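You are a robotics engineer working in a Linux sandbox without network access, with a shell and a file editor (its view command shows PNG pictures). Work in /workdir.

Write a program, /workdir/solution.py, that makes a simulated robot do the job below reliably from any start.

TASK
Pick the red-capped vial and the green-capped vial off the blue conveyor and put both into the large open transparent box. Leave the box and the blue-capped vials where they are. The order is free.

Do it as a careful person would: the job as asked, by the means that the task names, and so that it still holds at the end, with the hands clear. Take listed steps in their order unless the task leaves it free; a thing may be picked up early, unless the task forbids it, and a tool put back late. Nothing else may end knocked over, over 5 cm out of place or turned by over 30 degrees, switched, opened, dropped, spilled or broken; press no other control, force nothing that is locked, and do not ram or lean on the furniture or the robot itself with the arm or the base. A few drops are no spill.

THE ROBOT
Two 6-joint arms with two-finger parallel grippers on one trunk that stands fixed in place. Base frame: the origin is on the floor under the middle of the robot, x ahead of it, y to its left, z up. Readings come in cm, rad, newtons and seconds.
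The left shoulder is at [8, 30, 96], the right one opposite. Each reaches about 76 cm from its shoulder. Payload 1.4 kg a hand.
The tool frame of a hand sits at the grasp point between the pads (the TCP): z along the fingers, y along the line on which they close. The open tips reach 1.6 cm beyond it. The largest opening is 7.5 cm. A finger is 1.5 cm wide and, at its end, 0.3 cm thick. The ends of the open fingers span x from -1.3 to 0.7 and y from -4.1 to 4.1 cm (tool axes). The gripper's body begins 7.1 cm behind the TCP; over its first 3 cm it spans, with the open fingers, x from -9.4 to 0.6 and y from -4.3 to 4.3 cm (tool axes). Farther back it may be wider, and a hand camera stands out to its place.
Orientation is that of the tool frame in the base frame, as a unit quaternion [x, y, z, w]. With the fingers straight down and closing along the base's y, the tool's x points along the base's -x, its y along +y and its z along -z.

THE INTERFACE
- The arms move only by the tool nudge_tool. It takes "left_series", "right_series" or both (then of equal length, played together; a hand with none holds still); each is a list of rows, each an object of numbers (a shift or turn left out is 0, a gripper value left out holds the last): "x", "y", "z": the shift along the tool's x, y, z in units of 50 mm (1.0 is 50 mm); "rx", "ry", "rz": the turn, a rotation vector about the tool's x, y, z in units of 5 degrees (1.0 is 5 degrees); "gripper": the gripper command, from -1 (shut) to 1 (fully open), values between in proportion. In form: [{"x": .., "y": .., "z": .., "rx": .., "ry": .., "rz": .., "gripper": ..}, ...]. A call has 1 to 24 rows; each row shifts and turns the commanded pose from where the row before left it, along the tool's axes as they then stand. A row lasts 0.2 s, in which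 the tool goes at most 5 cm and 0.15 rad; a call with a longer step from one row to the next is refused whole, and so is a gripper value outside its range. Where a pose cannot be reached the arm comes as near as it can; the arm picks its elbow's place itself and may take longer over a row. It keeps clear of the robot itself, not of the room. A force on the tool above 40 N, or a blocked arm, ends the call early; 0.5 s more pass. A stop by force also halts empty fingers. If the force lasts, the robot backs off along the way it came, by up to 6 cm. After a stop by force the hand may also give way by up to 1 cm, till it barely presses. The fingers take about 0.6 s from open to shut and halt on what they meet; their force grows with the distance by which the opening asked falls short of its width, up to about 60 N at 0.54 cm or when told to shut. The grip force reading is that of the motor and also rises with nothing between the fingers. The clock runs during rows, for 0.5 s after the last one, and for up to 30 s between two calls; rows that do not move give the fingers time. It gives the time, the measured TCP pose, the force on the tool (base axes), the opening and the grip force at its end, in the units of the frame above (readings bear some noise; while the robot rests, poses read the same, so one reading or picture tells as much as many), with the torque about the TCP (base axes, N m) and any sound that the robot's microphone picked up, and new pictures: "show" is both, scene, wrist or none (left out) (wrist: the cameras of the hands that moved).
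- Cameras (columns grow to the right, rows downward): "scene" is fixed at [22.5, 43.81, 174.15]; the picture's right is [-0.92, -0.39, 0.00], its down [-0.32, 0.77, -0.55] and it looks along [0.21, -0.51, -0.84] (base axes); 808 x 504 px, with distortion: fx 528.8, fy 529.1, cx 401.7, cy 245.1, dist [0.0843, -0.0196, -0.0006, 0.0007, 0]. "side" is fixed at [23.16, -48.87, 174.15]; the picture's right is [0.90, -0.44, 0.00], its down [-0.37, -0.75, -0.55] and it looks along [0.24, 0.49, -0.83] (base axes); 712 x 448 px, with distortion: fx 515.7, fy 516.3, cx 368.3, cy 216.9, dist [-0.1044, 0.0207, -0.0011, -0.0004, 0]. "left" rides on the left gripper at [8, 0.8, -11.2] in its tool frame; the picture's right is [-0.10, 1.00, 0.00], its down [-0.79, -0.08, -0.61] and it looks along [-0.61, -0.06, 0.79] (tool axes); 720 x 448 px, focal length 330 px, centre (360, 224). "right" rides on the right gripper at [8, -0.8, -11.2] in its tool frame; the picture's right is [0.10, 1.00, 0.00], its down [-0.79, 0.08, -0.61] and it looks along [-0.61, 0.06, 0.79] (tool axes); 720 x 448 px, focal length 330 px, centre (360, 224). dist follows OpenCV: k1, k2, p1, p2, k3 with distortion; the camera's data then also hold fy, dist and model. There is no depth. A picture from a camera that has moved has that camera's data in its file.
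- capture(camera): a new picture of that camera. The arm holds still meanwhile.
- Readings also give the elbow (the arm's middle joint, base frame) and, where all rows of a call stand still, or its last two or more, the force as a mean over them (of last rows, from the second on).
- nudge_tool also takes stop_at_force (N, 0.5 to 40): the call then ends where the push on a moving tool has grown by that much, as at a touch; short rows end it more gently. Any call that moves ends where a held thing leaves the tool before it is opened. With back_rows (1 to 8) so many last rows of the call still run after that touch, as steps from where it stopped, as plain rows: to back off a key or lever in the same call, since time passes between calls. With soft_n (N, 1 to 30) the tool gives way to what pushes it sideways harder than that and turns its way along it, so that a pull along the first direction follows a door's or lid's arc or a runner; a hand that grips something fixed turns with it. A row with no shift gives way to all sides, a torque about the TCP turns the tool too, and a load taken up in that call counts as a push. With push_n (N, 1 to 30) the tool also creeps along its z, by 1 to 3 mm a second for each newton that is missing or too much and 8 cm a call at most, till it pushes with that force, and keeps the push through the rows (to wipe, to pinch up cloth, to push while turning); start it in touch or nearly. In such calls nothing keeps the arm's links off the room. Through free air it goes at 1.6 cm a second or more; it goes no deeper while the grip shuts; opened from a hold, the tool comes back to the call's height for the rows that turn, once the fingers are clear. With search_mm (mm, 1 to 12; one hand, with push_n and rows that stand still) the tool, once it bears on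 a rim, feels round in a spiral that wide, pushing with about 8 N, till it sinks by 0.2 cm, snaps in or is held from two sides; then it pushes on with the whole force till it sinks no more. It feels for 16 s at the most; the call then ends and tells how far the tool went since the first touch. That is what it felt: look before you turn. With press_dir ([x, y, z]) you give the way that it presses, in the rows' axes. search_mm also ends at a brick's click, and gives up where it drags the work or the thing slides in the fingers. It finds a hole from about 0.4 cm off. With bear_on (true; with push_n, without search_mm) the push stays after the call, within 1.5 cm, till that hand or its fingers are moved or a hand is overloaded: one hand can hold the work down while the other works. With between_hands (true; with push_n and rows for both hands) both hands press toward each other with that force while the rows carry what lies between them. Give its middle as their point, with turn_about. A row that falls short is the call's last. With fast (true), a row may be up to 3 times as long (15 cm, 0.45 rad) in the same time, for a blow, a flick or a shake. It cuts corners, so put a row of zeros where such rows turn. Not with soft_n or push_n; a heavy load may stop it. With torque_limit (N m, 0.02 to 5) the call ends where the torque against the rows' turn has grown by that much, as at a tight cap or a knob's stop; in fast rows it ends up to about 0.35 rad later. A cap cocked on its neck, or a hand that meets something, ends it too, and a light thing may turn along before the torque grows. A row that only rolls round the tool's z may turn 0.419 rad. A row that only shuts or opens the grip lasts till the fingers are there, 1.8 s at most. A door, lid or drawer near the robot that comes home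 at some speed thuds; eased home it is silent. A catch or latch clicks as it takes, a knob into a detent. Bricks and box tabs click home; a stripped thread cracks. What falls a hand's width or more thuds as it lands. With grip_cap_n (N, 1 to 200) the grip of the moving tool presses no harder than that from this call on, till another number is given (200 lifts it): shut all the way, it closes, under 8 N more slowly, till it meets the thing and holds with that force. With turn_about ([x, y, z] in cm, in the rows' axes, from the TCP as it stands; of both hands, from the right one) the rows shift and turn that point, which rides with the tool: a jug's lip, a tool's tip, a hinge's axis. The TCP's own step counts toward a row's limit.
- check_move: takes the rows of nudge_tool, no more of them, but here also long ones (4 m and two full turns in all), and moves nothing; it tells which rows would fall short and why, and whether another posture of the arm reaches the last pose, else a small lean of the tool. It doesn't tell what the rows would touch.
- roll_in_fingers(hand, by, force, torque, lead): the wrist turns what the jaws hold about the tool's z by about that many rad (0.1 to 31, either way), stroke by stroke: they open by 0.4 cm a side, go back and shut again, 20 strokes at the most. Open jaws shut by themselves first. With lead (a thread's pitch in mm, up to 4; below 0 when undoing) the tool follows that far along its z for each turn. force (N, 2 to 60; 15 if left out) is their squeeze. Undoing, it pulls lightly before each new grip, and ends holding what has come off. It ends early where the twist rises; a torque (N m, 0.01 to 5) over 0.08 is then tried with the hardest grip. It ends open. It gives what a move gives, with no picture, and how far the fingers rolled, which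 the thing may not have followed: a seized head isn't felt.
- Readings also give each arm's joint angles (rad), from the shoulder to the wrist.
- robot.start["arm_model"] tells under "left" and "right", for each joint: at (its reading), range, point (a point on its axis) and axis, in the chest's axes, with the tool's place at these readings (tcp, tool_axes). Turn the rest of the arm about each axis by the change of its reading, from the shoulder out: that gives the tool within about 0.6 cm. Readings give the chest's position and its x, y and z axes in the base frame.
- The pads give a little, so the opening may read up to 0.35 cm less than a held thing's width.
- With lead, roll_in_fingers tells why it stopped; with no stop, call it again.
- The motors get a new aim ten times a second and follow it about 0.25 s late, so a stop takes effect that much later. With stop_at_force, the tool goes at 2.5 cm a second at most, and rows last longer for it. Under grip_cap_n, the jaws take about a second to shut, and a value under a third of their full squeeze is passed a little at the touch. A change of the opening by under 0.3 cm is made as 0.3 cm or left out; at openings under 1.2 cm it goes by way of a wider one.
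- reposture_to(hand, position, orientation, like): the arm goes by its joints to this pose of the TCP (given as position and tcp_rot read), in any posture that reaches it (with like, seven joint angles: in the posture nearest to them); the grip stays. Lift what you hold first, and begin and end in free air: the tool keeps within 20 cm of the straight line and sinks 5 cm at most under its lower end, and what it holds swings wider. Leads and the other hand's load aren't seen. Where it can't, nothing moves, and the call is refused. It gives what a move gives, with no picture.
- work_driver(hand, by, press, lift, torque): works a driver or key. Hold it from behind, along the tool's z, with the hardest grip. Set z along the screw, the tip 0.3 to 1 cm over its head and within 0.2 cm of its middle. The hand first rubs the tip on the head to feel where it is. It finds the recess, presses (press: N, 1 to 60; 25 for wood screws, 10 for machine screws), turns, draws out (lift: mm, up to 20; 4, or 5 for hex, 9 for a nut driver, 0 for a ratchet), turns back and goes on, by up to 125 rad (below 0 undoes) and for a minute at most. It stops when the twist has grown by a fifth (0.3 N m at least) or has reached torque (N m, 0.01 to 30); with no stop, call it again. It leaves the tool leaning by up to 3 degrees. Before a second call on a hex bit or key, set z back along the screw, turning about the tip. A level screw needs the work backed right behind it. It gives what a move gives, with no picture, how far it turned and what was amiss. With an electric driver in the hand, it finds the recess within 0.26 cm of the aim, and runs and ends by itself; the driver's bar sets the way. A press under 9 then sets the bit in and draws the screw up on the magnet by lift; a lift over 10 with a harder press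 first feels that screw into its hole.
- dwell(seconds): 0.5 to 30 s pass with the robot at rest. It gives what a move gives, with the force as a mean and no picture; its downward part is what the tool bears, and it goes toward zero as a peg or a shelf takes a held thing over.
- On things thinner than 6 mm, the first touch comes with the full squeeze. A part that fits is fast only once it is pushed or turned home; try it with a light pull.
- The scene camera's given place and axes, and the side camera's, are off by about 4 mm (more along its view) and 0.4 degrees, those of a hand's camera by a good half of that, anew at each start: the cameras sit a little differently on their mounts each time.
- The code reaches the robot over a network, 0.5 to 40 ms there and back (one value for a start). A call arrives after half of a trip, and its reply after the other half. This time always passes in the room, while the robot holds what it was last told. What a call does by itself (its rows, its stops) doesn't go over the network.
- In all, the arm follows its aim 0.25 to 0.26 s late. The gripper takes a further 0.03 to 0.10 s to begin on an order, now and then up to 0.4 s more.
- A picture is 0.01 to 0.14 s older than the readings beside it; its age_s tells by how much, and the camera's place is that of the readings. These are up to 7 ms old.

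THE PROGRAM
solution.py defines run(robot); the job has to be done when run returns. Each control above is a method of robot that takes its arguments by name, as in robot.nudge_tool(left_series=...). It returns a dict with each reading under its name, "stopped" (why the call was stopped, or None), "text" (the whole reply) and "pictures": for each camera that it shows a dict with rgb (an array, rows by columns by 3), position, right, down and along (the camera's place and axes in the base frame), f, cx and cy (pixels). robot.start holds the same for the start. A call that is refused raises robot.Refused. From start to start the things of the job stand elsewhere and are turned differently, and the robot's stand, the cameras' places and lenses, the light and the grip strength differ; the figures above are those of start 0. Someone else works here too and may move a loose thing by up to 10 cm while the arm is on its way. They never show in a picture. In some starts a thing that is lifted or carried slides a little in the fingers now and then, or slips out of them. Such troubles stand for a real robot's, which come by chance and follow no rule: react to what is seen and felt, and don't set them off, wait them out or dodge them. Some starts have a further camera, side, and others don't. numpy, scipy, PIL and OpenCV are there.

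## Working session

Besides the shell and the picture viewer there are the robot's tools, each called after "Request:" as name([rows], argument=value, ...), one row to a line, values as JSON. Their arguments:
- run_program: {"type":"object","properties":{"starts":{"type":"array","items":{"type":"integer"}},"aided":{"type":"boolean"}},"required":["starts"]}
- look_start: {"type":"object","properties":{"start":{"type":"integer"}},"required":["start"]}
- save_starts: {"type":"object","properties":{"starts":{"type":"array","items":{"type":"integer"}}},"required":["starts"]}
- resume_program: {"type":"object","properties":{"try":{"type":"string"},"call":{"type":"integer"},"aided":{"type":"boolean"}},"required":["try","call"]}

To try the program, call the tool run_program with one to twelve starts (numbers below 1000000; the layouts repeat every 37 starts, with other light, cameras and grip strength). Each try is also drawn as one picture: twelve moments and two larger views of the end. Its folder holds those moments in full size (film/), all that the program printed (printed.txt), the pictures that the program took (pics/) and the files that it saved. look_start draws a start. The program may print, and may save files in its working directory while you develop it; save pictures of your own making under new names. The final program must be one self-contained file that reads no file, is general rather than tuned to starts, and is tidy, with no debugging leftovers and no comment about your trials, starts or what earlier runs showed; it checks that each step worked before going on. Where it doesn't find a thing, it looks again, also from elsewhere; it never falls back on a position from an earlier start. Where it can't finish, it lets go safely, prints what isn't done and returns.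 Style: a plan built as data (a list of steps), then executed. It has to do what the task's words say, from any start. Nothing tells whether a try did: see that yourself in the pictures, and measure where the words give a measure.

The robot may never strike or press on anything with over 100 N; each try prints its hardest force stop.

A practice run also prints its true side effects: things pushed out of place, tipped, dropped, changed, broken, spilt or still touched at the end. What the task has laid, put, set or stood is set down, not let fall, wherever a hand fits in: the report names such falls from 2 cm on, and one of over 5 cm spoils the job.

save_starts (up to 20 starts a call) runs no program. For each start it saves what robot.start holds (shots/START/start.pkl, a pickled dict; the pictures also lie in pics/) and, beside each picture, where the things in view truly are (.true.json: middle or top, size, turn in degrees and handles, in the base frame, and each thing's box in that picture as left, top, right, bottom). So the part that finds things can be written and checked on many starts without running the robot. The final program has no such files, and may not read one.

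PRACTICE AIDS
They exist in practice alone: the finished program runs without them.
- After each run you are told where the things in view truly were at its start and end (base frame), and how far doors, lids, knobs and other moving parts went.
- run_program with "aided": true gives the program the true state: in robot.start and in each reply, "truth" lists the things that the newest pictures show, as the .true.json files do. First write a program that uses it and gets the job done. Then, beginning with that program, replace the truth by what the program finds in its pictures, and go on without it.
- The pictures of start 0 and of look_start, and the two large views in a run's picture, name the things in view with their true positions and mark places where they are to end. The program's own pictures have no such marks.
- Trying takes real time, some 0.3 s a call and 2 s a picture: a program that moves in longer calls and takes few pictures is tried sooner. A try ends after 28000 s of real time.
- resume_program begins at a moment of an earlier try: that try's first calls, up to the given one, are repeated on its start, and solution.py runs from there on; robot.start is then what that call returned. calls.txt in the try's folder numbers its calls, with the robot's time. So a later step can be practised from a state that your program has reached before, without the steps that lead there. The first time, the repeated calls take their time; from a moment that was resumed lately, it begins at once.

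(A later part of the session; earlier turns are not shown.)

```bash
cd /workdir && for s in 75 38 58; do echo "=== $s"; grep -v "^   vial\|settle.* ok" runs/010_start$s/trace.txt | cut -c1-200 | head -75; done
```

```text
=== 75
GET_CLEAR #0
SURVEY #0
   box True [66.24 -9.  ] 132.1 scores [0.95, 0.95] d [-0.76  1.  ] 0.1 8.2s
ORDER [('right', 'green'), ('right', 'red')] 8.6s
APPROACH #2 right green
   look #8 r at [ 54.44 -12.71  99.69] n=17 shift [-0.5   0.22 -1.11] twist [-0.19  3.37 -2.19] sd [0.08 0.08 0.07] w 7.49 F [3.9, 0.9, 1.5] 1.0s
   box True [66.31 -9.13] 132.7 scores [0.98, 0.91, 0.74] d [-0.69  0.87] 0.7 2.4s
   look #14 r at [ 71.18 -18.09  98.63] n=12 shift [-0.37  0.66 -1.74] twist [ 0.6   3.23 -3.52] sd [0.11 0.07 0.07] w 3.78 F [4.2, 1.3, 1.2] 0.8s
   box True [66.29 -9.07] 132.0 scores [0.94, 0.96, 0.12] d [-0.71  0.93] 0.0 2.3s
  stance [ 70.95 -18.93  92.72] h-13 t52 l10 o3.8 c 20.12
DESCEND #14 right green
   look #18 r at [ 70.98 -19.13  97.84] n=11 shift [-0.42  0.52 -1.71] twist [ 0.85  3.08 -3.41] sd [0.08 0.06 0.05] w 3.78 F [-5.9, -1.6, -1.8] 0.5s
   look #20 r at [ 70.85 -18.79  95.61] n=9 shift [-0.41  0.54 -1.68] twist [ 1.03  3.12 -3.45] sd [0.07 0.05 0.05] w 3.78 F [3.0, 0.7, -0.4] 0.6s
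   look #24 r at [ 71.21 -18.6   94.61] n=1 shift [-0.42  0.56 -1.66] twist [ 0.95  3.11 -3.47] sd [0.09 0.06 0.06] w 3.78 F [8.7, 1.8, 3.1] 0.7s
   settle #32 LEFT [-0.39  0.13 -0.79] z [1.73 1.61 1.46 1.33 1.05 0.99 0.97 0.79]
   look #33 r at [ 71.2  -19.26  93.78] n=3 shift [-0.52  0.39 -1.45] twist [ 0.43  3.13 -3.39] sd [0.13 0.07 0.07] w 3.78 F [2.9, 0.7, 5.0] 0.3s
GRIP #45 right green
LIFT #46 right green
   settle #53 LEFT [ 0.36 -0.16  1.27] z [-1.49 -1.46 -1.39 -1.37 -1.39 -1.28 -1.27]
   look #54 r at [ 70.73 -18.55  92.93] n=0 shift [-0.52  0.39 -1.45] twist [ 0.43  3.13 -3.39] sd [0.14 0.09 0.09] w 1.44 F [-5.2, -1.2, -0.4] 0.2s
   hold [-0.08  0.    0.07] [-0.8  0.  -0.6] foot [ 70.77 -17.97  89.46] [89.5, 93.1] 8 gf 12.6
   look #58 r at [ 70.46 -18.45 100.4 ] n=12 shift [-0.48  0.36 -1.62] twist [ 1.03  3.08 -3.42] sd [0.11 0.07 0.07] w 1.44 F [-5.1, -0.9, -2.0] 0.6s
   hold [-0.16  0.    0.01] [-0.8  0.  -0.6] foot [ 70.8  -17.99  97.03] [97.0, 100.6] 8 gf 12.5
CARRY #58 right green
   look #64 r at [ 66.81  -7.99 100.76] n=22 shift [-0.17  0.45 -1.62] twist [-0.31  3.37 -1.67] sd [0.04 0.05 0.05] w 1.44 F [-8.7, -2.6, -2.0] 0.7s
   box True [64.66 -8.28] 128.0 scores [0.96, 0.81, 0.24] d [-0.74  0.82] 0.0 2.9s
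   look #68 r at [66.29 -8.31 99.77] n=22 shift [-0.24  0.73 -1.59] twist [-0.78  3.39 -1.89] sd [0.03 0.06 0.04] w 1.44 F [-2.7, 0.6, -0.6] 0.6s
   box True [64.68 -8.27] 127.8 scores [0.94, 0.8, 0.33] d [-0.72  0.83] -0.2 2.4s
   look #69 r at [66.28 -8.32 99.77] n=22 shift [-0.25  0.75 -1.59] twist [-0.74  3.41 -1.89] sd [0.03 0.04 0.03] w 1.44 F [-2.4, 0.4, -0.6] 0.5s
   hold [-0.19  0.   -0.01] [-0.8  0.  -0.6] foot [66.29 -8.31 96.39] [96.5, 99.9] 2 gf 12.2
  stance [66.32 -8.88 93.28] h32 t52 l0 o2.8 c -0.08
LOWER #69 right green
   look #72 r at [66.34 -8.99 98.45] n=18 shift [-0.25  0.76 -1.55] twist [-0.77  3.42 -1.84] sd [0.03 0.04 0.04] w 1.44 F [-4.4, -0.4, -2.0] 0.6s
   hold [-0.18  0.   -0.  ] [-0.8  0.  -0.6] foot [66.31 -8.99 95.05] [95.1, 98.6] 3 gf 12.9
   look #74 r at [66.42 -9.06 96.24] n=14 shift [-0.18  0.67 -1.59] twist [-0.68  3.53 -1.84] sd [0.04 0.06 0.04] w 1.44 F [7.4, 1.6, 2.1] 0.5s
   hold [-0.21  0.   -0.03] [-0.8  0.  -0.6] foot [66.37 -9.07 92.89] [92.9, 96.4] 3 gf 12.9
   look #77 r at [66.18 -8.98 94.94] n=2 shift [-0.16  0.62 -1.53] twist [-0.64  3.43 -1.74] sd [0.06 0.09 0.07] w 1.44 F [7.6, 1.7, 1.2] 0.2s
   hold [-0.15  0.    0.02] [-0.8  0.  -0.6] foot [66.2  -8.96 91.5 ] [91.5, 95.0] 2 gf 12.4
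RELEASE #82 right green
CHECK_PLACED #88 right green
   look #94 r at [ 53.22 -12.67 101.49] n=15 shift [-0.42  0.37 -1.05] twist [-0.03  3.26 -2.13] sd [0.08 0.09 0.09] w 2.85 F [-6.5, -2.6, -3.6] 0.7s
   box True [64.73 -8.31] 128.1 scores [0.97, 0.82, 0.75] d [-0.67  0.79] 0.1 2.3s
APPROACH #94 right red
   look #99 r at [ 53.46 -12.55 101.08] n=17 shift [-0.45  0.35 -1.03] twist [ 0.07  3.31 -2.19] sd [0.06 0.07 0.07] w 2.85 F [-4.3, -2.1, -1.7] 0.4s
   box True [64.71 -8.29] 128.4 scores [0.96, 0.82, 0.74] d [-0.69  0.81] 0.4 2.1s
   look #104 r at [61.23  2.54 98.41] n=22 shift [-0.03  0.1  -1.61] twist [ 0.66  3.51 -3.31] sd [0.05 0.04 0.04] w 2.85 F [-7.0, -4.7, -1.6] 0.8s
   box True [64.73 -8.28] 127.1 scores [0.99, 0.33, 0.19] d [-0.67  0.82] -0.9 2.7s
  stance [60.93  3.03 92.8 ] h16 t48 l0 o2.9 c 0.32
DESCEND #104 right red
   look #108 r at [61.1   2.96 97.66] n=20 shift [ 0.    0.05 -1.63] twist [ 0.87  3.47 -3.36] sd [0.04 0.03 0.03] w 2.85 F [-3.5, -2.7, -1.4] 0.6s
   look #110 r at [60.91  3.1  95.78] n=15 shift [-0.02  0.02 -1.6 ] twist [ 0.79  3.53 -3.23] sd [0.05 0.03 0.03] w 2.85 F [10.6, 6.0, 3.7] 0.7s
   look #113 r at [61.07  3.27 94.06] n=11 shift [-0.01  0.13 -1.65] twist [ 0.93  3.74 -3.33] sd [0.06 0.04 0.04] w 2.85 F [-1.7, -0.3, -1.4] 0.5s
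   look #119 r at [60.84  3.08 92.65] n=5 shift [-0.04  0.23 -1.65] twist [ 0.58  3.6  -3.53] sd [0.06 0.06 0.04] w 2.85 F [7.1, 5.0, 0.9] 0.5s
GRIP #119 right red
LIFT #120 right red
   look #122 r at [60.78  3.03 94.27] n=9 shift [-0.07  0.21 -1.71] twist [ 0.47  3.42 -3.62] sd [0.07 0.05 0.05] w 1.44 F [-2.8, -1.1, -2.6] 0.6s
   hold [-0.56  0.    0.13] [-0.74  0.   -0.67] foot [61.25  3.18 91.06] [91.2, 95.0] 0 gf 14.5
   look #124 r at [ 60.65   3.07 100.33] n=27 shift [-0.13  0.23 -1.71] twist [ 0.49  3.51 -3.36] sd [0.05 0.04 0.03] w 1.44 F [4.2, 2.9, 1.1] 0.6s
   hold [-0.54  0.    0.14] [-0.74  0.   -0.67] foot [61.28  3.34 97.13] [97.1, 101.1] 4 gf 14.5
CARRY #124 right red
   look #131 r at [ 63.63  -5.78 100.52] n=24 shift [-0.3   0.48 -1.58] twist [-0.34  3.51 -1.99] sd [0.04 0.05 0.04] w 1.44 F [1.7, 1.1, 1.6] 0.7s
   box True [64.68 -8.3 ] 128.2 scores [0.95, 0.78, 0.38] d [-0.72  0.8 ] 0.2 2.1s
   look #132 r at [ 63.62  -5.8  100.49] n=23 shift [-0.3   0.47 -1.58] twist [-0.38  3.5  -1.99] sd [0.03 0.03 0.03] w 1.44 F [1.1, 0.9, 1.9] 0.6s
   hold [-0.54  0.    0.14] [-0.74  0.   -0.67] foot [64.01 -5.5  97.26] [97.3, 101.2] 1 gf 14.3
  stance [63.62 -5.94 93.09] h32 t48 l0 o2.8 c -0.11
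LOWER #132 right red
   look #135 r at [63.66 -5.84 98.14] n=23 shift [-0.26  0.57 -1.56] twist [-0.47  3.53 -2.08] sd [0.04 0.04 0.03] w 1.44 F [2.5, 0.9, 0.2] 0.5s
   hold [-0.56  0.    0.12] [-0.74  0.   -0.67] foot [64.01 -5.59 94.93] [95.0, 98.8] 1 gf 14.5
   look #138 r at [63.49 -5.92 95.95] n=16 shift [-0.2   0.63 -1.54] twist [-0.52  3.67 -2.05] sd [0.05 0.04 0.04] w 1.44 F [3.8, 1.2, -1.2] 0.6s
   hold [-0.56  0.    0.13] [-0.74  0.   -0.67] foot [63.82 -5.69 92.73] [92.8, 96.6] 1 gf 14.8
   look #140 r at [63.65 -5.99 94.67] n=12 shift [-0.16  0.69 -1.55] twist [-0.6   3.75 -2.06] sd [0.05 0.05 0.04] w 1.44 F [4.7, 2.9, 0.5] 0.6s
   hold [-0.57  0.    0.11] [-0.74  0.   -0.67] foot [64.05 -5.75 91.48] [91.5, 95.3] 0 gf 14.4
RELEASE #146 right red
CHECK_PLACED #154 right red
   look #159 r at [ 53.23 -12.53 101.53] n=13 shift [-0.38  0.49 -1.09] twist [-0.36  3.22 -2.67] sd [0.1  0.1  0.09] w 2.77 F [-6.4, -1.7, -3.6] 0.7s
=== 38
GET_CLEAR #0
SURVEY #0
   box True [ 68.75 -11.28] 132.4 scores [0.75, 0.48] d [ 1.75 -1.28] 0.4 6.4s
ORDER [('right', 'red'), ('right', 'green')] 6.4s
APPROACH #2 right red
   look #9 r at [ 58.13 -16.59  99.26] n=21 shift [ 1.1  -1.93 -0.91] twist [-0.07  3.43 -2.16] sd [0.06 0.08 0.07] w 7.51 F [4.4, 1.3, 2.1] 0.9s
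   box True [ 68.87 -11.43] 132.4 scores [0.63, 0.39, 0.63] d [ 1.87 -1.43] 0.4 2.4s
   look #16 r at [63.71  1.11 97.81] n=19 shift [ 1.84 -1.65 -1.71] twist [-0.12  3.67 -2.68] sd [0.06 0.05 0.04] w 3.80 F [3.2, 2.2, 1.3] 0.9s
   box True [ 68.38 -11.24] 132.8 scores [0.2, 0.78, 0.29] d [ 1.38 -1.24] 0.8 2.4s
  stance [62.98  0.99 92.72] h29 t52 l0 o3.8 c -0.20
DESCEND #16 right red
   look #18 r at [62.99  0.85 96.98] n=17 shift [ 1.88 -1.66 -1.74] twist [-0.12  3.69 -2.67] sd [0.05 0.04 0.03] w 3.80 F [8.0, 3.4, 1.7] 0.3s
   look #21 r at [62.89  0.98 95.62] n=12 shift [ 1.94 -1.67 -1.75] twist [-0.08  3.78 -2.72] sd [0.07 0.05 0.04] w 3.80 F [6.8, 3.8, 0.9] 0.6s
   look #24 r at [62.78  0.88 94.43] n=8 shift [ 1.85 -1.77 -1.78] twist [-0.16  3.7  -2.01] sd [0.1  0.07 0.05] w 3.80 F [5.8, 4.4, -0.3] 0.7s
   look #31 r at [63.    0.84 92.89] n=0 shift [ 1.85 -1.77 -1.78] twist [-0.16  3.7  -2.01] sd [0.11 0.09 0.07] w 3.80 F [3.6, 1.6, 0.8] 0.5s
GRIP #32 right red
LIFT #33 right red
   look #36 r at [62.72  0.78 93.8 ] n=5 shift [ 1.6  -1.69 -1.78] twist [-0.54  3.84 -2.19] sd [0.17 0.13 0.07] w 1.42 F [-3.4, -0.5, -1.5] 1.4s
   hold [-0.36  0.    0.14] [-0.8  0.  -0.6] foot [62.96  0.94 90.47] [90.5, 94.3] 1 gf 12.8
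   look #39 r at [ 62.73   0.95 100.57] n=20 shift [ 1.66 -1.42 -1.57] twist [-0.21  3.74 -2.86] sd [0.05 0.05 0.04] w 1.42 F [2.7, 1.7, 1.8] 0.6s
   hold [-0.36  0.    0.14] [-0.8  0.  -0.6] foot [63.01  1.09 97.24] [97.1, 100.9] 0 gf 12.6
CARRY #39 right red
   look #43 r at [ 69.24  -9.57 100.72] n=22 shift [ 1.7  -1.48 -1.43] twist [-0.33  3.68 -2.07] sd [0.04 0.05 0.05] w 1.42 F [-0.7, 0.5, 0.5] 0.6s
   box True [ 68.55 -11.11] 133.3 scores [0.69, 0.36, 0.18] d [ 1.55 -1.11] 1.3 2.2s
   look #44 r at [ 69.23  -9.56 100.71] n=23 shift [ 1.7  -1.47 -1.42] twist [-0.32  3.71 -2.1 ] sd [0.03 0.04 0.04] w 1.42 F [-0.3, 0.0, 0.1] 0.4s
   hold [-0.35  0.    0.15] [-0.8  0.  -0.6] foot [69.59 -9.34 97.38] [97.1, 101.0] 2 gf 12.7
  stance [69.25 -9.66 93.21] h29 t52 l0 o2.8 c -0.08
LOWER #44 right red
   look #48 r at [69.25 -9.76 98.73] n=19 shift [ 1.57 -1.53 -1.48] twist [-0.54  3.63 -2.05] sd [0.04 0.04 0.04] w 1.42 F [-8.4, -1.8, -2.0] 0.6s
   hold [-0.38  0.    0.13] [-0.8  0.  -0.6] foot [69.48 -9.62 95.42] [95.2, 99.1] 1 gf 13.0
   look #51 r at [69.38 -9.77 95.87] n=11 shift [ 1.68 -1.57 -1.59] twist [-0.51  3.69 -2.19] sd [0.05 0.05 0.06] w 1.42 F [-4.5, -1.4, -3.0] 0.5s
   hold [-0.37  0.    0.13] [-0.8  0.  -0.6] foot [69.54 -9.66 92.54] [92.4, 96.3] 2 gf 13.4
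   look #53 r at [69.22 -9.83 94.14] n=6 shift [ 1.67 -1.63 -1.81] twist [-0.43  3.46 -1.72] sd [0.06 0.06 0.09] w 1.42 F [9.8, 1.8, 1.5] 0.4s
   hold [-0.37  0.    0.13] [-0.8  0.  -0.6] foot [69.39 -9.72 90.8 ] [90.9, 94.7] 2 gf 12.3
RELEASE #57 right red
CHECK_PLACED #63 right red
   look #71 r at [ 56.51 -14.63 100.88] n=16 shift [ 1.18 -1.82 -1.07] twist [ 0.01  3.31 -2.1 ] sd [0.07 0.09 0.09] w 2.84 F [2.0, 1.2, 0.6] 0.7s
   box True [ 68.49 -11.43] 133.4 scores [0.4, 0.5, 0.69] d [ 1.49 -1.43] 1.4 2.6s
APPROACH #71 right green
   look #76 r at [ 56.57 -14.85 100.46] n=17 shift [ 1.1  -1.76 -1.03] twist [-0.06  3.34 -2.33] sd [0.06 0.07 0.06] w 2.84 F [4.8, 2.1, 3.0] 0.5s
   box True [ 68.57 -11.48] 132.9 scores [0.38, 0.58, 0.65] d [ 1.57 -1.48] 0.9 2.7s
   look #83 r at [ 74.35 -21.79  99.93] n=13 shift [ 1.77 -1.78 -1.48] twist [-1.09  3.37 -1.4 ] sd [0.05 0.08 0.06] w 2.23 F [2.2, 1.8, 1.6] 0.8s
   box True [ 68.58 -11.17] 132.7 scores [0.7, 0.46, 0.05] d [ 1.58 -1.17] 0.7 2.6s
  stance [ 73.59 -21.82  92.76] h30 t56 l0 o2.3 c 9.51
DESCEND #83 right green
   look #91 r at [ 73.51 -22.1   97.04] n=9 shift [ 1.74 -2.08 -1.5 ] twist [-1.05  3.36 -1.2 ] sd [0.06 0.1  0.05] w 2.23 F [7.1, -0.3, 1.2] 0.5s
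   look #93 r at [ 73.43 -21.86  95.73] n=8 shift [ 1.75 -2.15 -1.54] twist [-0.95  3.38 -1.44] sd [0.05 0.07 0.05] w 2.23 F [10.1, 0.8, 1.2] 0.4s
   look #96 r at [ 73.44 -21.9   94.25] n=9 shift [ 1.73 -2.22 -1.57] twist [-0.92  3.42 -1.3 ] sd [0.05 0.06 0.05] w 2.23 F [6.3, -0.2, 0.6] 0.5s
   settle #104 LEFT [-0.41  0.11 -0.9 ] z [1.37 1.25 1.24 1.2  1.02 1.02 0.91 0.9 ]
   look #105 r at [ 73.93 -21.96  93.78] n=5 shift [ 1.79 -2.23 -1.51] twist [-0.76  3.16 -1.19] sd [0.06 0.06 0.05] w 2.23 F [6.4, -0.1, 4.9] 0.7s
GRIP #113 right green
LIFT #114 right green
   look #121 r at [ 72.89 -21.65  93.13] n=4 shift [ 1.8  -2.14 -1.53] twist [-1.03  3.27 -1.2 ] sd [0.06 0.1  0.06] w 1.48 F [-7.2, 0.4, -1.5] 0.6s
   hold [-1.21  0.   -0.7 ] [-0.85 -0.   -0.53] foot [ 72.76 -21.66  90.99] [90.9, 94.4] 2 gf 8.7
   look #123 r at [ 72.97 -21.4   98.91] n=12 shift [ 1.76 -1.97 -1.5 ] twist [-1.38  3.18 -1.35] sd [0.05 0.11 0.07] w 1.48 F [-5.8, -0.1, -1.8] 0.7s
   hold [-1.17  0.   -0.67] [-0.85 -0.   -0.53] foot [ 72.97 -21.35  96.71] [96.6, 100.0] 2 gf 10.0
CARRY #123 right green
   look #127 r at [66.84 -8.05 99.79] n=19 shift [ 1.59 -1.74 -1.32] twist [-1.05  3.13 -0.61] sd [0.04 0.05 0.04] w 1.48 F [-6.0, -1.6, -1.7] 0.9s
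   box True [ 67.89 -10.66] 129.2 scores [0.33, 0.62, 0.22] d [ 1.59 -1.46] 0.2 2.4s
   look #131 r at [ 71.6  -12.33  98.98] n=21 shift [ 1.79 -1.94 -1.47] twist [-0.45  3.56 -2.48] sd [0.04 0.05 0.04] w 1.48 F [-9.7, -3.5, -2.5] 0.8s
   box True [ 67.87 -10.66] 129.6 scores [0.35, 0.55, 0.33] d [ 1.57 -1.46] 0.6 2.5s
   look #132 r at [ 71.62 -12.32  98.99] n=21 shift [ 1.8  -1.95 -1.47] twist [-0.47  3.57 -2.5 ] sd [0.03 0.03 0.03] w 1.48 F [-9.0, -3.5, -2.3] 0.5s
   hold [-1.16  0.   -0.66] [-0.85 -0.   -0.53] foot [ 71.63 -12.4   96.79] [96.5, 100.0] 3 gf 8.9
  stance [ 71.62 -12.12  92.12] h17 t52 l0 o2.8 c 2.74
LOWER #132 right green
   look #135 r at [ 71.54 -12.04  96.37] n=14 shift [ 1.71 -1.9  -1.74] twist [-0.34  3.55 -2.5 ] sd [0.05 0.05 0.05] w 1.48 F [3.9, 1.8, 1.1] 0.6s
   hold [-1.19  0.   -0.68] [-0.85 -0.   -0.53] foot [ 71.41 -12.08  94.2 ] [94.1, 97.5] 3 gf 9.5
   look #137 r at [ 71.6  -12.05  94.79] n=3 shift [ 1.69 -1.9  -1.73] twist [-0.35  3.68 -2.46] sd [0.07 0.06 0.05] w 1.48 F [3.1, 1.1, -0.2] 0.2s
   hold [-1.16  0.   -0.66] [-0.85 -0.   -0.53] foot [ 71.43 -12.11  92.59] [92.4, 95.9] 4 gf 8.9
   look #139 r at [ 71.62 -11.99  93.17] n=6 shift [ 1.72 -1.9  -1.84] twist [-0.26  3.86 -2.36] sd [0.07 0.06 0.05] w 1.48 F [10.0, 2.9, 0.9] 0.6s
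   hold [-1.16  0.   -0.66] [-0.85 -0.   -0.53] foot [ 71.43 -12.05  90.97] [90.9, 94.4] 4 gf 9.1
RELEASE #143 right green
CHECK_PLACED #151 right green
   look #162 r at [ 56.03 -14.48 101.27] n=15 shift [ 1.15 -2.01 -1.05] twist [-0.11  3.26 -2.21] sd [0.09 0.1  0.11] w 2.78 F [2.2, -0.1, -0.2] 0.6s
   box True [ 67.85 -10.69] 128.8 scores [0.44, 0.6, 0.64] d [ 1.55 -1.49] -0.2 2.3s
=== 58
GET_CLEAR #0
SURVEY #0
   box True [ 64.61 -11.22] 142.0 scores [0.94, 0.99] d [-0.39 -0.02] 0.0 6.3s
ORDER [('right', 'green'), ('right', 'red')] 11.2s
APPROACH #2 right green
   look #8 r at [ 52.1  -14.99 101.58] n=24 shift [-1.06 -0.1   0.42] twist [ 0.15 -0.01  0.44] sd [0.06 0.08 0.07] w 7.50 F [1.4, 0.8, 1.1] 0.9s
   box True [ 64.67 -11.25] 142.0 scores [0.95, 0.98, 0.69] d [-0.33 -0.05] -0.0 2.4s
   look #13 r at [ 71.08 -19.09 100.09] n=12 shift [-1.01  0.3  -0.14] twist [-0.39  0.13  0.23] sd [0.11 0.09 0.06] w 3.80 F [-7.9, -1.3, -1.7] 0.7s
   box True [ 64.66 -11.27] 141.9 scores [0.71, 0.98, 0.15] d [-0.34 -0.07] -0.1 2.3s
  stance [ 71.32 -19.86  92.63] h1 t56 l-10 o3.8 c 19.08
DESCEND #13 right green
   look #16 r at [ 71.4  -20.03  97.54] n=9 shift [-1.09  0.18 -0.26] twist [-0.37 -0.11  0.09] sd [0.09 0.08 0.06] w 3.80 F [1.4, -0.5, 1.6] 0.6s
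   look #19 r at [ 71.39 -19.79  95.11] n=2 shift [-1.01  0.19 -0.25] twist [ 0.07 -0.13 -0.19] sd [0.1  0.06 0.06] w 3.80 F [-3.8, -1.1, -1.3] 0.2s
   settle #28 LEFT [-0.31 -0.04 -0.8 ] z [1.08 1.04 1.02 1.   1.01 0.87 0.89 0.83 0.8 ]
   look #29 r at [ 71.59 -19.71  94.77] n=3 shift [-0.96  0.13 -0.16] twist [ 0.14 -0.28  0.05] sd [0.08 0.06 0.06] w 3.78 F [6.1, 1.2, 5.3] 0.4s
   settle #34 LEFT [-0.62  0.02 -1.87] z [2.16 2.05 2.01 1.92 1.87]
   look #35 r at [ 71.89 -19.77  94.62] n=3 shift [-0.9  -0.    0.03] twist [ 0.27 -0.52  0.36] sd [0.08 0.07 0.07] w 3.78 F [2.9, 0.0, 9.0] 0.3s
   !! 38 stopped in row 3 (right hand): the arm was blocked (hand on something outside); the commanded pose is now the measured one []
Setback: the right hand was stopped: stopped in row 3 (right hand): the arm was blocked (hand on something outside); the commanded pose is now the measured one.
GET_CLEAR #38
SURVEY #40
   box True [ 64.17 -11.06] 140.7 scores [0.9, 0.99] d [-0.43  0.04] 0.7 1.7s
ORDER [('right', 'red'), ('right', 'green')] 9.0s
APPROACH #42 right red
   look #48 r at [ 52.64 -15.19 101.55] n=19 shift [-0.96 -0.29  0.32] twist [-0.1  -0.05  0.47] sd [0.07 0.1  0.08] w 3.80 F [2.1, -0.3, 1.7] 0.6s
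   box True [ 64.22 -11.12] 140.4 scores [0.92, 0.99, 0.76] d [-0.38 -0.02] 0.4 2.2s
   look #53 r at [55.33  3.59 99.19] n=27 shift [-1.2  -0.31  0.  ] twist [0.18 0.31 0.28] sd [0.06 0.05 0.04] w 3.80 F [0.6, -0.3, 2.1] 0.6s
   box True [ 64.18 -11.01] 140.1 scores [0.92, 0.27, 0.2] d [-0.42  0.09] 0.1 2.3s
  stance [55.7   3.51 92.79] h34 t48 l0 o3.8 c -0.20
DESCEND #53 right red
   look #56 r at [55.59  3.66 97.82] n=18 shift [-1.32 -0.26 -0.03] twist [-0.07  0.25  0.16] sd [0.07 0.05 0.04] w 3.80 F [-0.4, 0.0, 1.6] 0.6s
   look #58 r at [55.62  3.6  95.68] n=15 shift [-1.3  -0.13 -0.06] twist [-0.06  0.24  0.18] sd [0.07 0.05 0.04] w 3.80 F [1.3, 1.7, 1.6] 0.6s
   look #60 r at [55.6   3.47 94.12] n=7 shift [-1.32 -0.16 -0.09] twist [-0.    0.48  0.13] sd [0.07 0.06 0.05] w 3.80 F [3.5, 2.4, 1.3] 0.5s
   look #62 r at [55.48  3.39 92.59] n=6 shift [-1.33 -0.14 -0.16] twist [0.22 0.59 0.12] sd [0.08 0.06 0.05] w 3.80 F [5.7, 4.3, 0.6] 0.5s
GRIP #62 right red
LIFT #63 right red
   look #65 r at [55.46  3.32 93.66] n=2 shift [-1.33 -0.12 -0.15] twist [0.2  0.54 0.05] sd [0.09 0.08 0.06] w 1.47 F [-0.5, 0.2, -2.6] 0.2s
   hold [-0.66  0.    0.09] [-0.73 -0.   -0.68] foot [55.9   3.6  90.54] [90.5, 94.4] 0 gf 15.7
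   look #68 r at [ 55.41   3.27 100.3 ] n=24 shift [-1.3  -0.12 -0.07] twist [0.08 0.36 0.16] sd [0.06 0.05 0.05] w 1.47 F [3.8, 2.3, 1.0] 0.6s
   hold [-0.65  0.    0.09] [-0.73 -0.   -0.68] foot [55.88  3.58 97.19] [97.2, 101.0] 1 gf 14.0
CARRY #68 right red
   look #74 r at [64.74 -9.5  99.36] n=23 shift [-1.17 -0.16 -0.09] twist [-0.04  0.26  0.26] sd [0.04 0.04 0.04] w 1.47 F [1.3, 0.6, 1.3] 0.5s
   box True [ 64.21 -11.1 ] 140.6 scores [0.86, 0.93, 0.36] d [-0.39 -0.  ] 0.6 2.4s
   look #75 r at [64.77 -9.49 99.37] n=23 shift [-1.15 -0.15 -0.08] twist [-0.04  0.28  0.25] sd [0.03 0.03 0.03] w 1.47 F [0.6, -0.1, -0.3] 0.4s
   hold [-0.67  0.    0.08] [-0.73 -0.   -0.68] foot [65.4  -9.13 96.3 ] [96.3, 100.1] 1 gf 12.8
  stance [64.62 -9.42 92.98] h30 t48 l0 o2.8 c -0.10
LOWER #75 right red
   look #78 r at [64.66 -9.47 98.3 ] n=19 shift [-1.13 -0.2  -0.03] twist [0.06 0.23 0.35] sd [0.04 0.04 0.04] w 1.47 F [1.7, 0.6, 1.4] 0.5s
   hold [-0.66  0.    0.09] [-0.73 -0.   -0.68] foot [65.25 -9.12 95.22] [95.2, 99.0] 1 gf 12.7
   look #81 r at [64.66 -9.5  96.32] n=16 shift [-1.09 -0.26 -0.05] twist [0.13 0.18 0.46] sd [0.04 0.05 0.05] w 1.47 F [2.0, 0.9, 0.5] 0.4s
   hold [-0.67  0.    0.08] [-0.73 -0.   -0.68] foot [65.14 -9.21 93.22] [93.2, 97.1] 3 gf 12.4
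   look #86 r at [64.69 -9.45 93.97] n=9 shift [-1.05 -0.33 -0.17] twist [0.2  0.23 0.63] sd [0.06 0.05 0.05] w 1.47 F [-0.1, -0.2, -1.0] 0.6s
   hold [-0.68  0.    0.07] [-0.73 -0.   -0.68] foot [65.13 -9.17 90.88] [90.9, 94.8] 4 gf 12.4
RELEASE #89 right red
CHECK_PLACED #95 right red
   look #101 r at [ 52.9  -14.56 100.87] n=16 shift [-1.   -0.11  0.21] twist [-0.08 -0.08  0.56] sd [0.08 0.09 0.08] w 2.75 F [3.4, 1.3, 0.5] 0.6s
   box True [ 64.21 -11.06] 140.7 scores [0.93, 0.99, 0.8] d [-0.39  0.04] 0.7 2.1s
APPROACH #101 right green
   look #105 r at [ 52.57 -14.79 101.18] n=18 shift [-1.02 -0.15  0.26] twist [-0.03 -0.14  0.6 ] sd [0.06 0.07 0.07] w 2.75 F [-3.4, -1.3, -2.7] 0.6s
   box True [ 64.22 -11.08] 140.6 scores [0.93, 0.99, 0.79] d [-0.38  0.02] 0.6 1.8s
   look #112 r at [ 71.   -19.12  99.93] n=9 shift [-1.25  0.43  0.06] twist [ 0.    0.06 -0.1 ] sd [0.13 0.07 0.08] w 3.76 F [-1.1, 0.3, -0.7] 0.6s
   box True [ 64.24 -11.09] 140.8 scores [0.69, 0.97, 0.05] d [-0.36  0.01] 0.8 2.3s
  stance [ 71.39 -19.83  93.3 ] h-21 t52 l20 o3.8 c 10.34
DESCEND #112 right green
   look #115 r at [ 71.41 -19.92  97.65] n=9 shift [-1.26  0.43  0.08] twist [ 0.06  0.02 -0.04] sd [0.09 0.05 0.06] w 3.76 F [-4.2, -0.5, -0.3] 0.4s
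   look #118 r at [ 71.26 -19.83  96.29] n=5 shift [-1.35  0.42  0.05] twist [ 0.15 -0.09 -0.15] sd [0.12 0.05 0.06] w 3.76 F [1.3, 1.1, 1.0] 0.4s
   look #122 r at [ 71.44 -19.7   94.55] n=4 shift [-1.38  0.46  0.05] twist [ 0.3  -0.18 -0.32] sd [0.11 0.05 0.05] w 3.76 F [1.8, 0.4, 2.1] 0.3s
   look #125 r at [ 71.37 -19.76  93.17] n=2 shift [-1.4   0.42  0.  ] twist [ 0.21 -0.09 -0.15] sd [0.11 0.05 0.05] w 3.76 F [3.6, 1.6, 0.5] 0.2s
GRIP #125 right green
LIFT #126 right green
   look #128 r at [ 71.46 -19.79  95.07] n=3 shift [-1.41  0.44 -0.01] twist [ 0.28 -0.26  0.12] sd [0.12 0.07 0.07] w 1.41 F [-7.3, -1.1, -2.4] 0.3s
   hold [-0.29  0.    0.38] [-0.78  0.   -0.62] foot [ 72.39 -18.81  91.76] [91.1, 94.6] 4 gf 12.2
   look #131 r at [ 71.71 -20.28 100.94] n=7 shift [-1.29  0.17  0.02] twist [ 0.2  -0.12  0.06] sd [0.16 0.09 0.08] w 1.41 F [-4.0, -1.4, -0.8] 0.7s
   hold [0.02 0.   0.63] [-0.78  0.   -0.62] foot [ 73.09 -19.36  97.33] [96.8, 100.4] 7 gf 11.6
CARRY #131 right green
```

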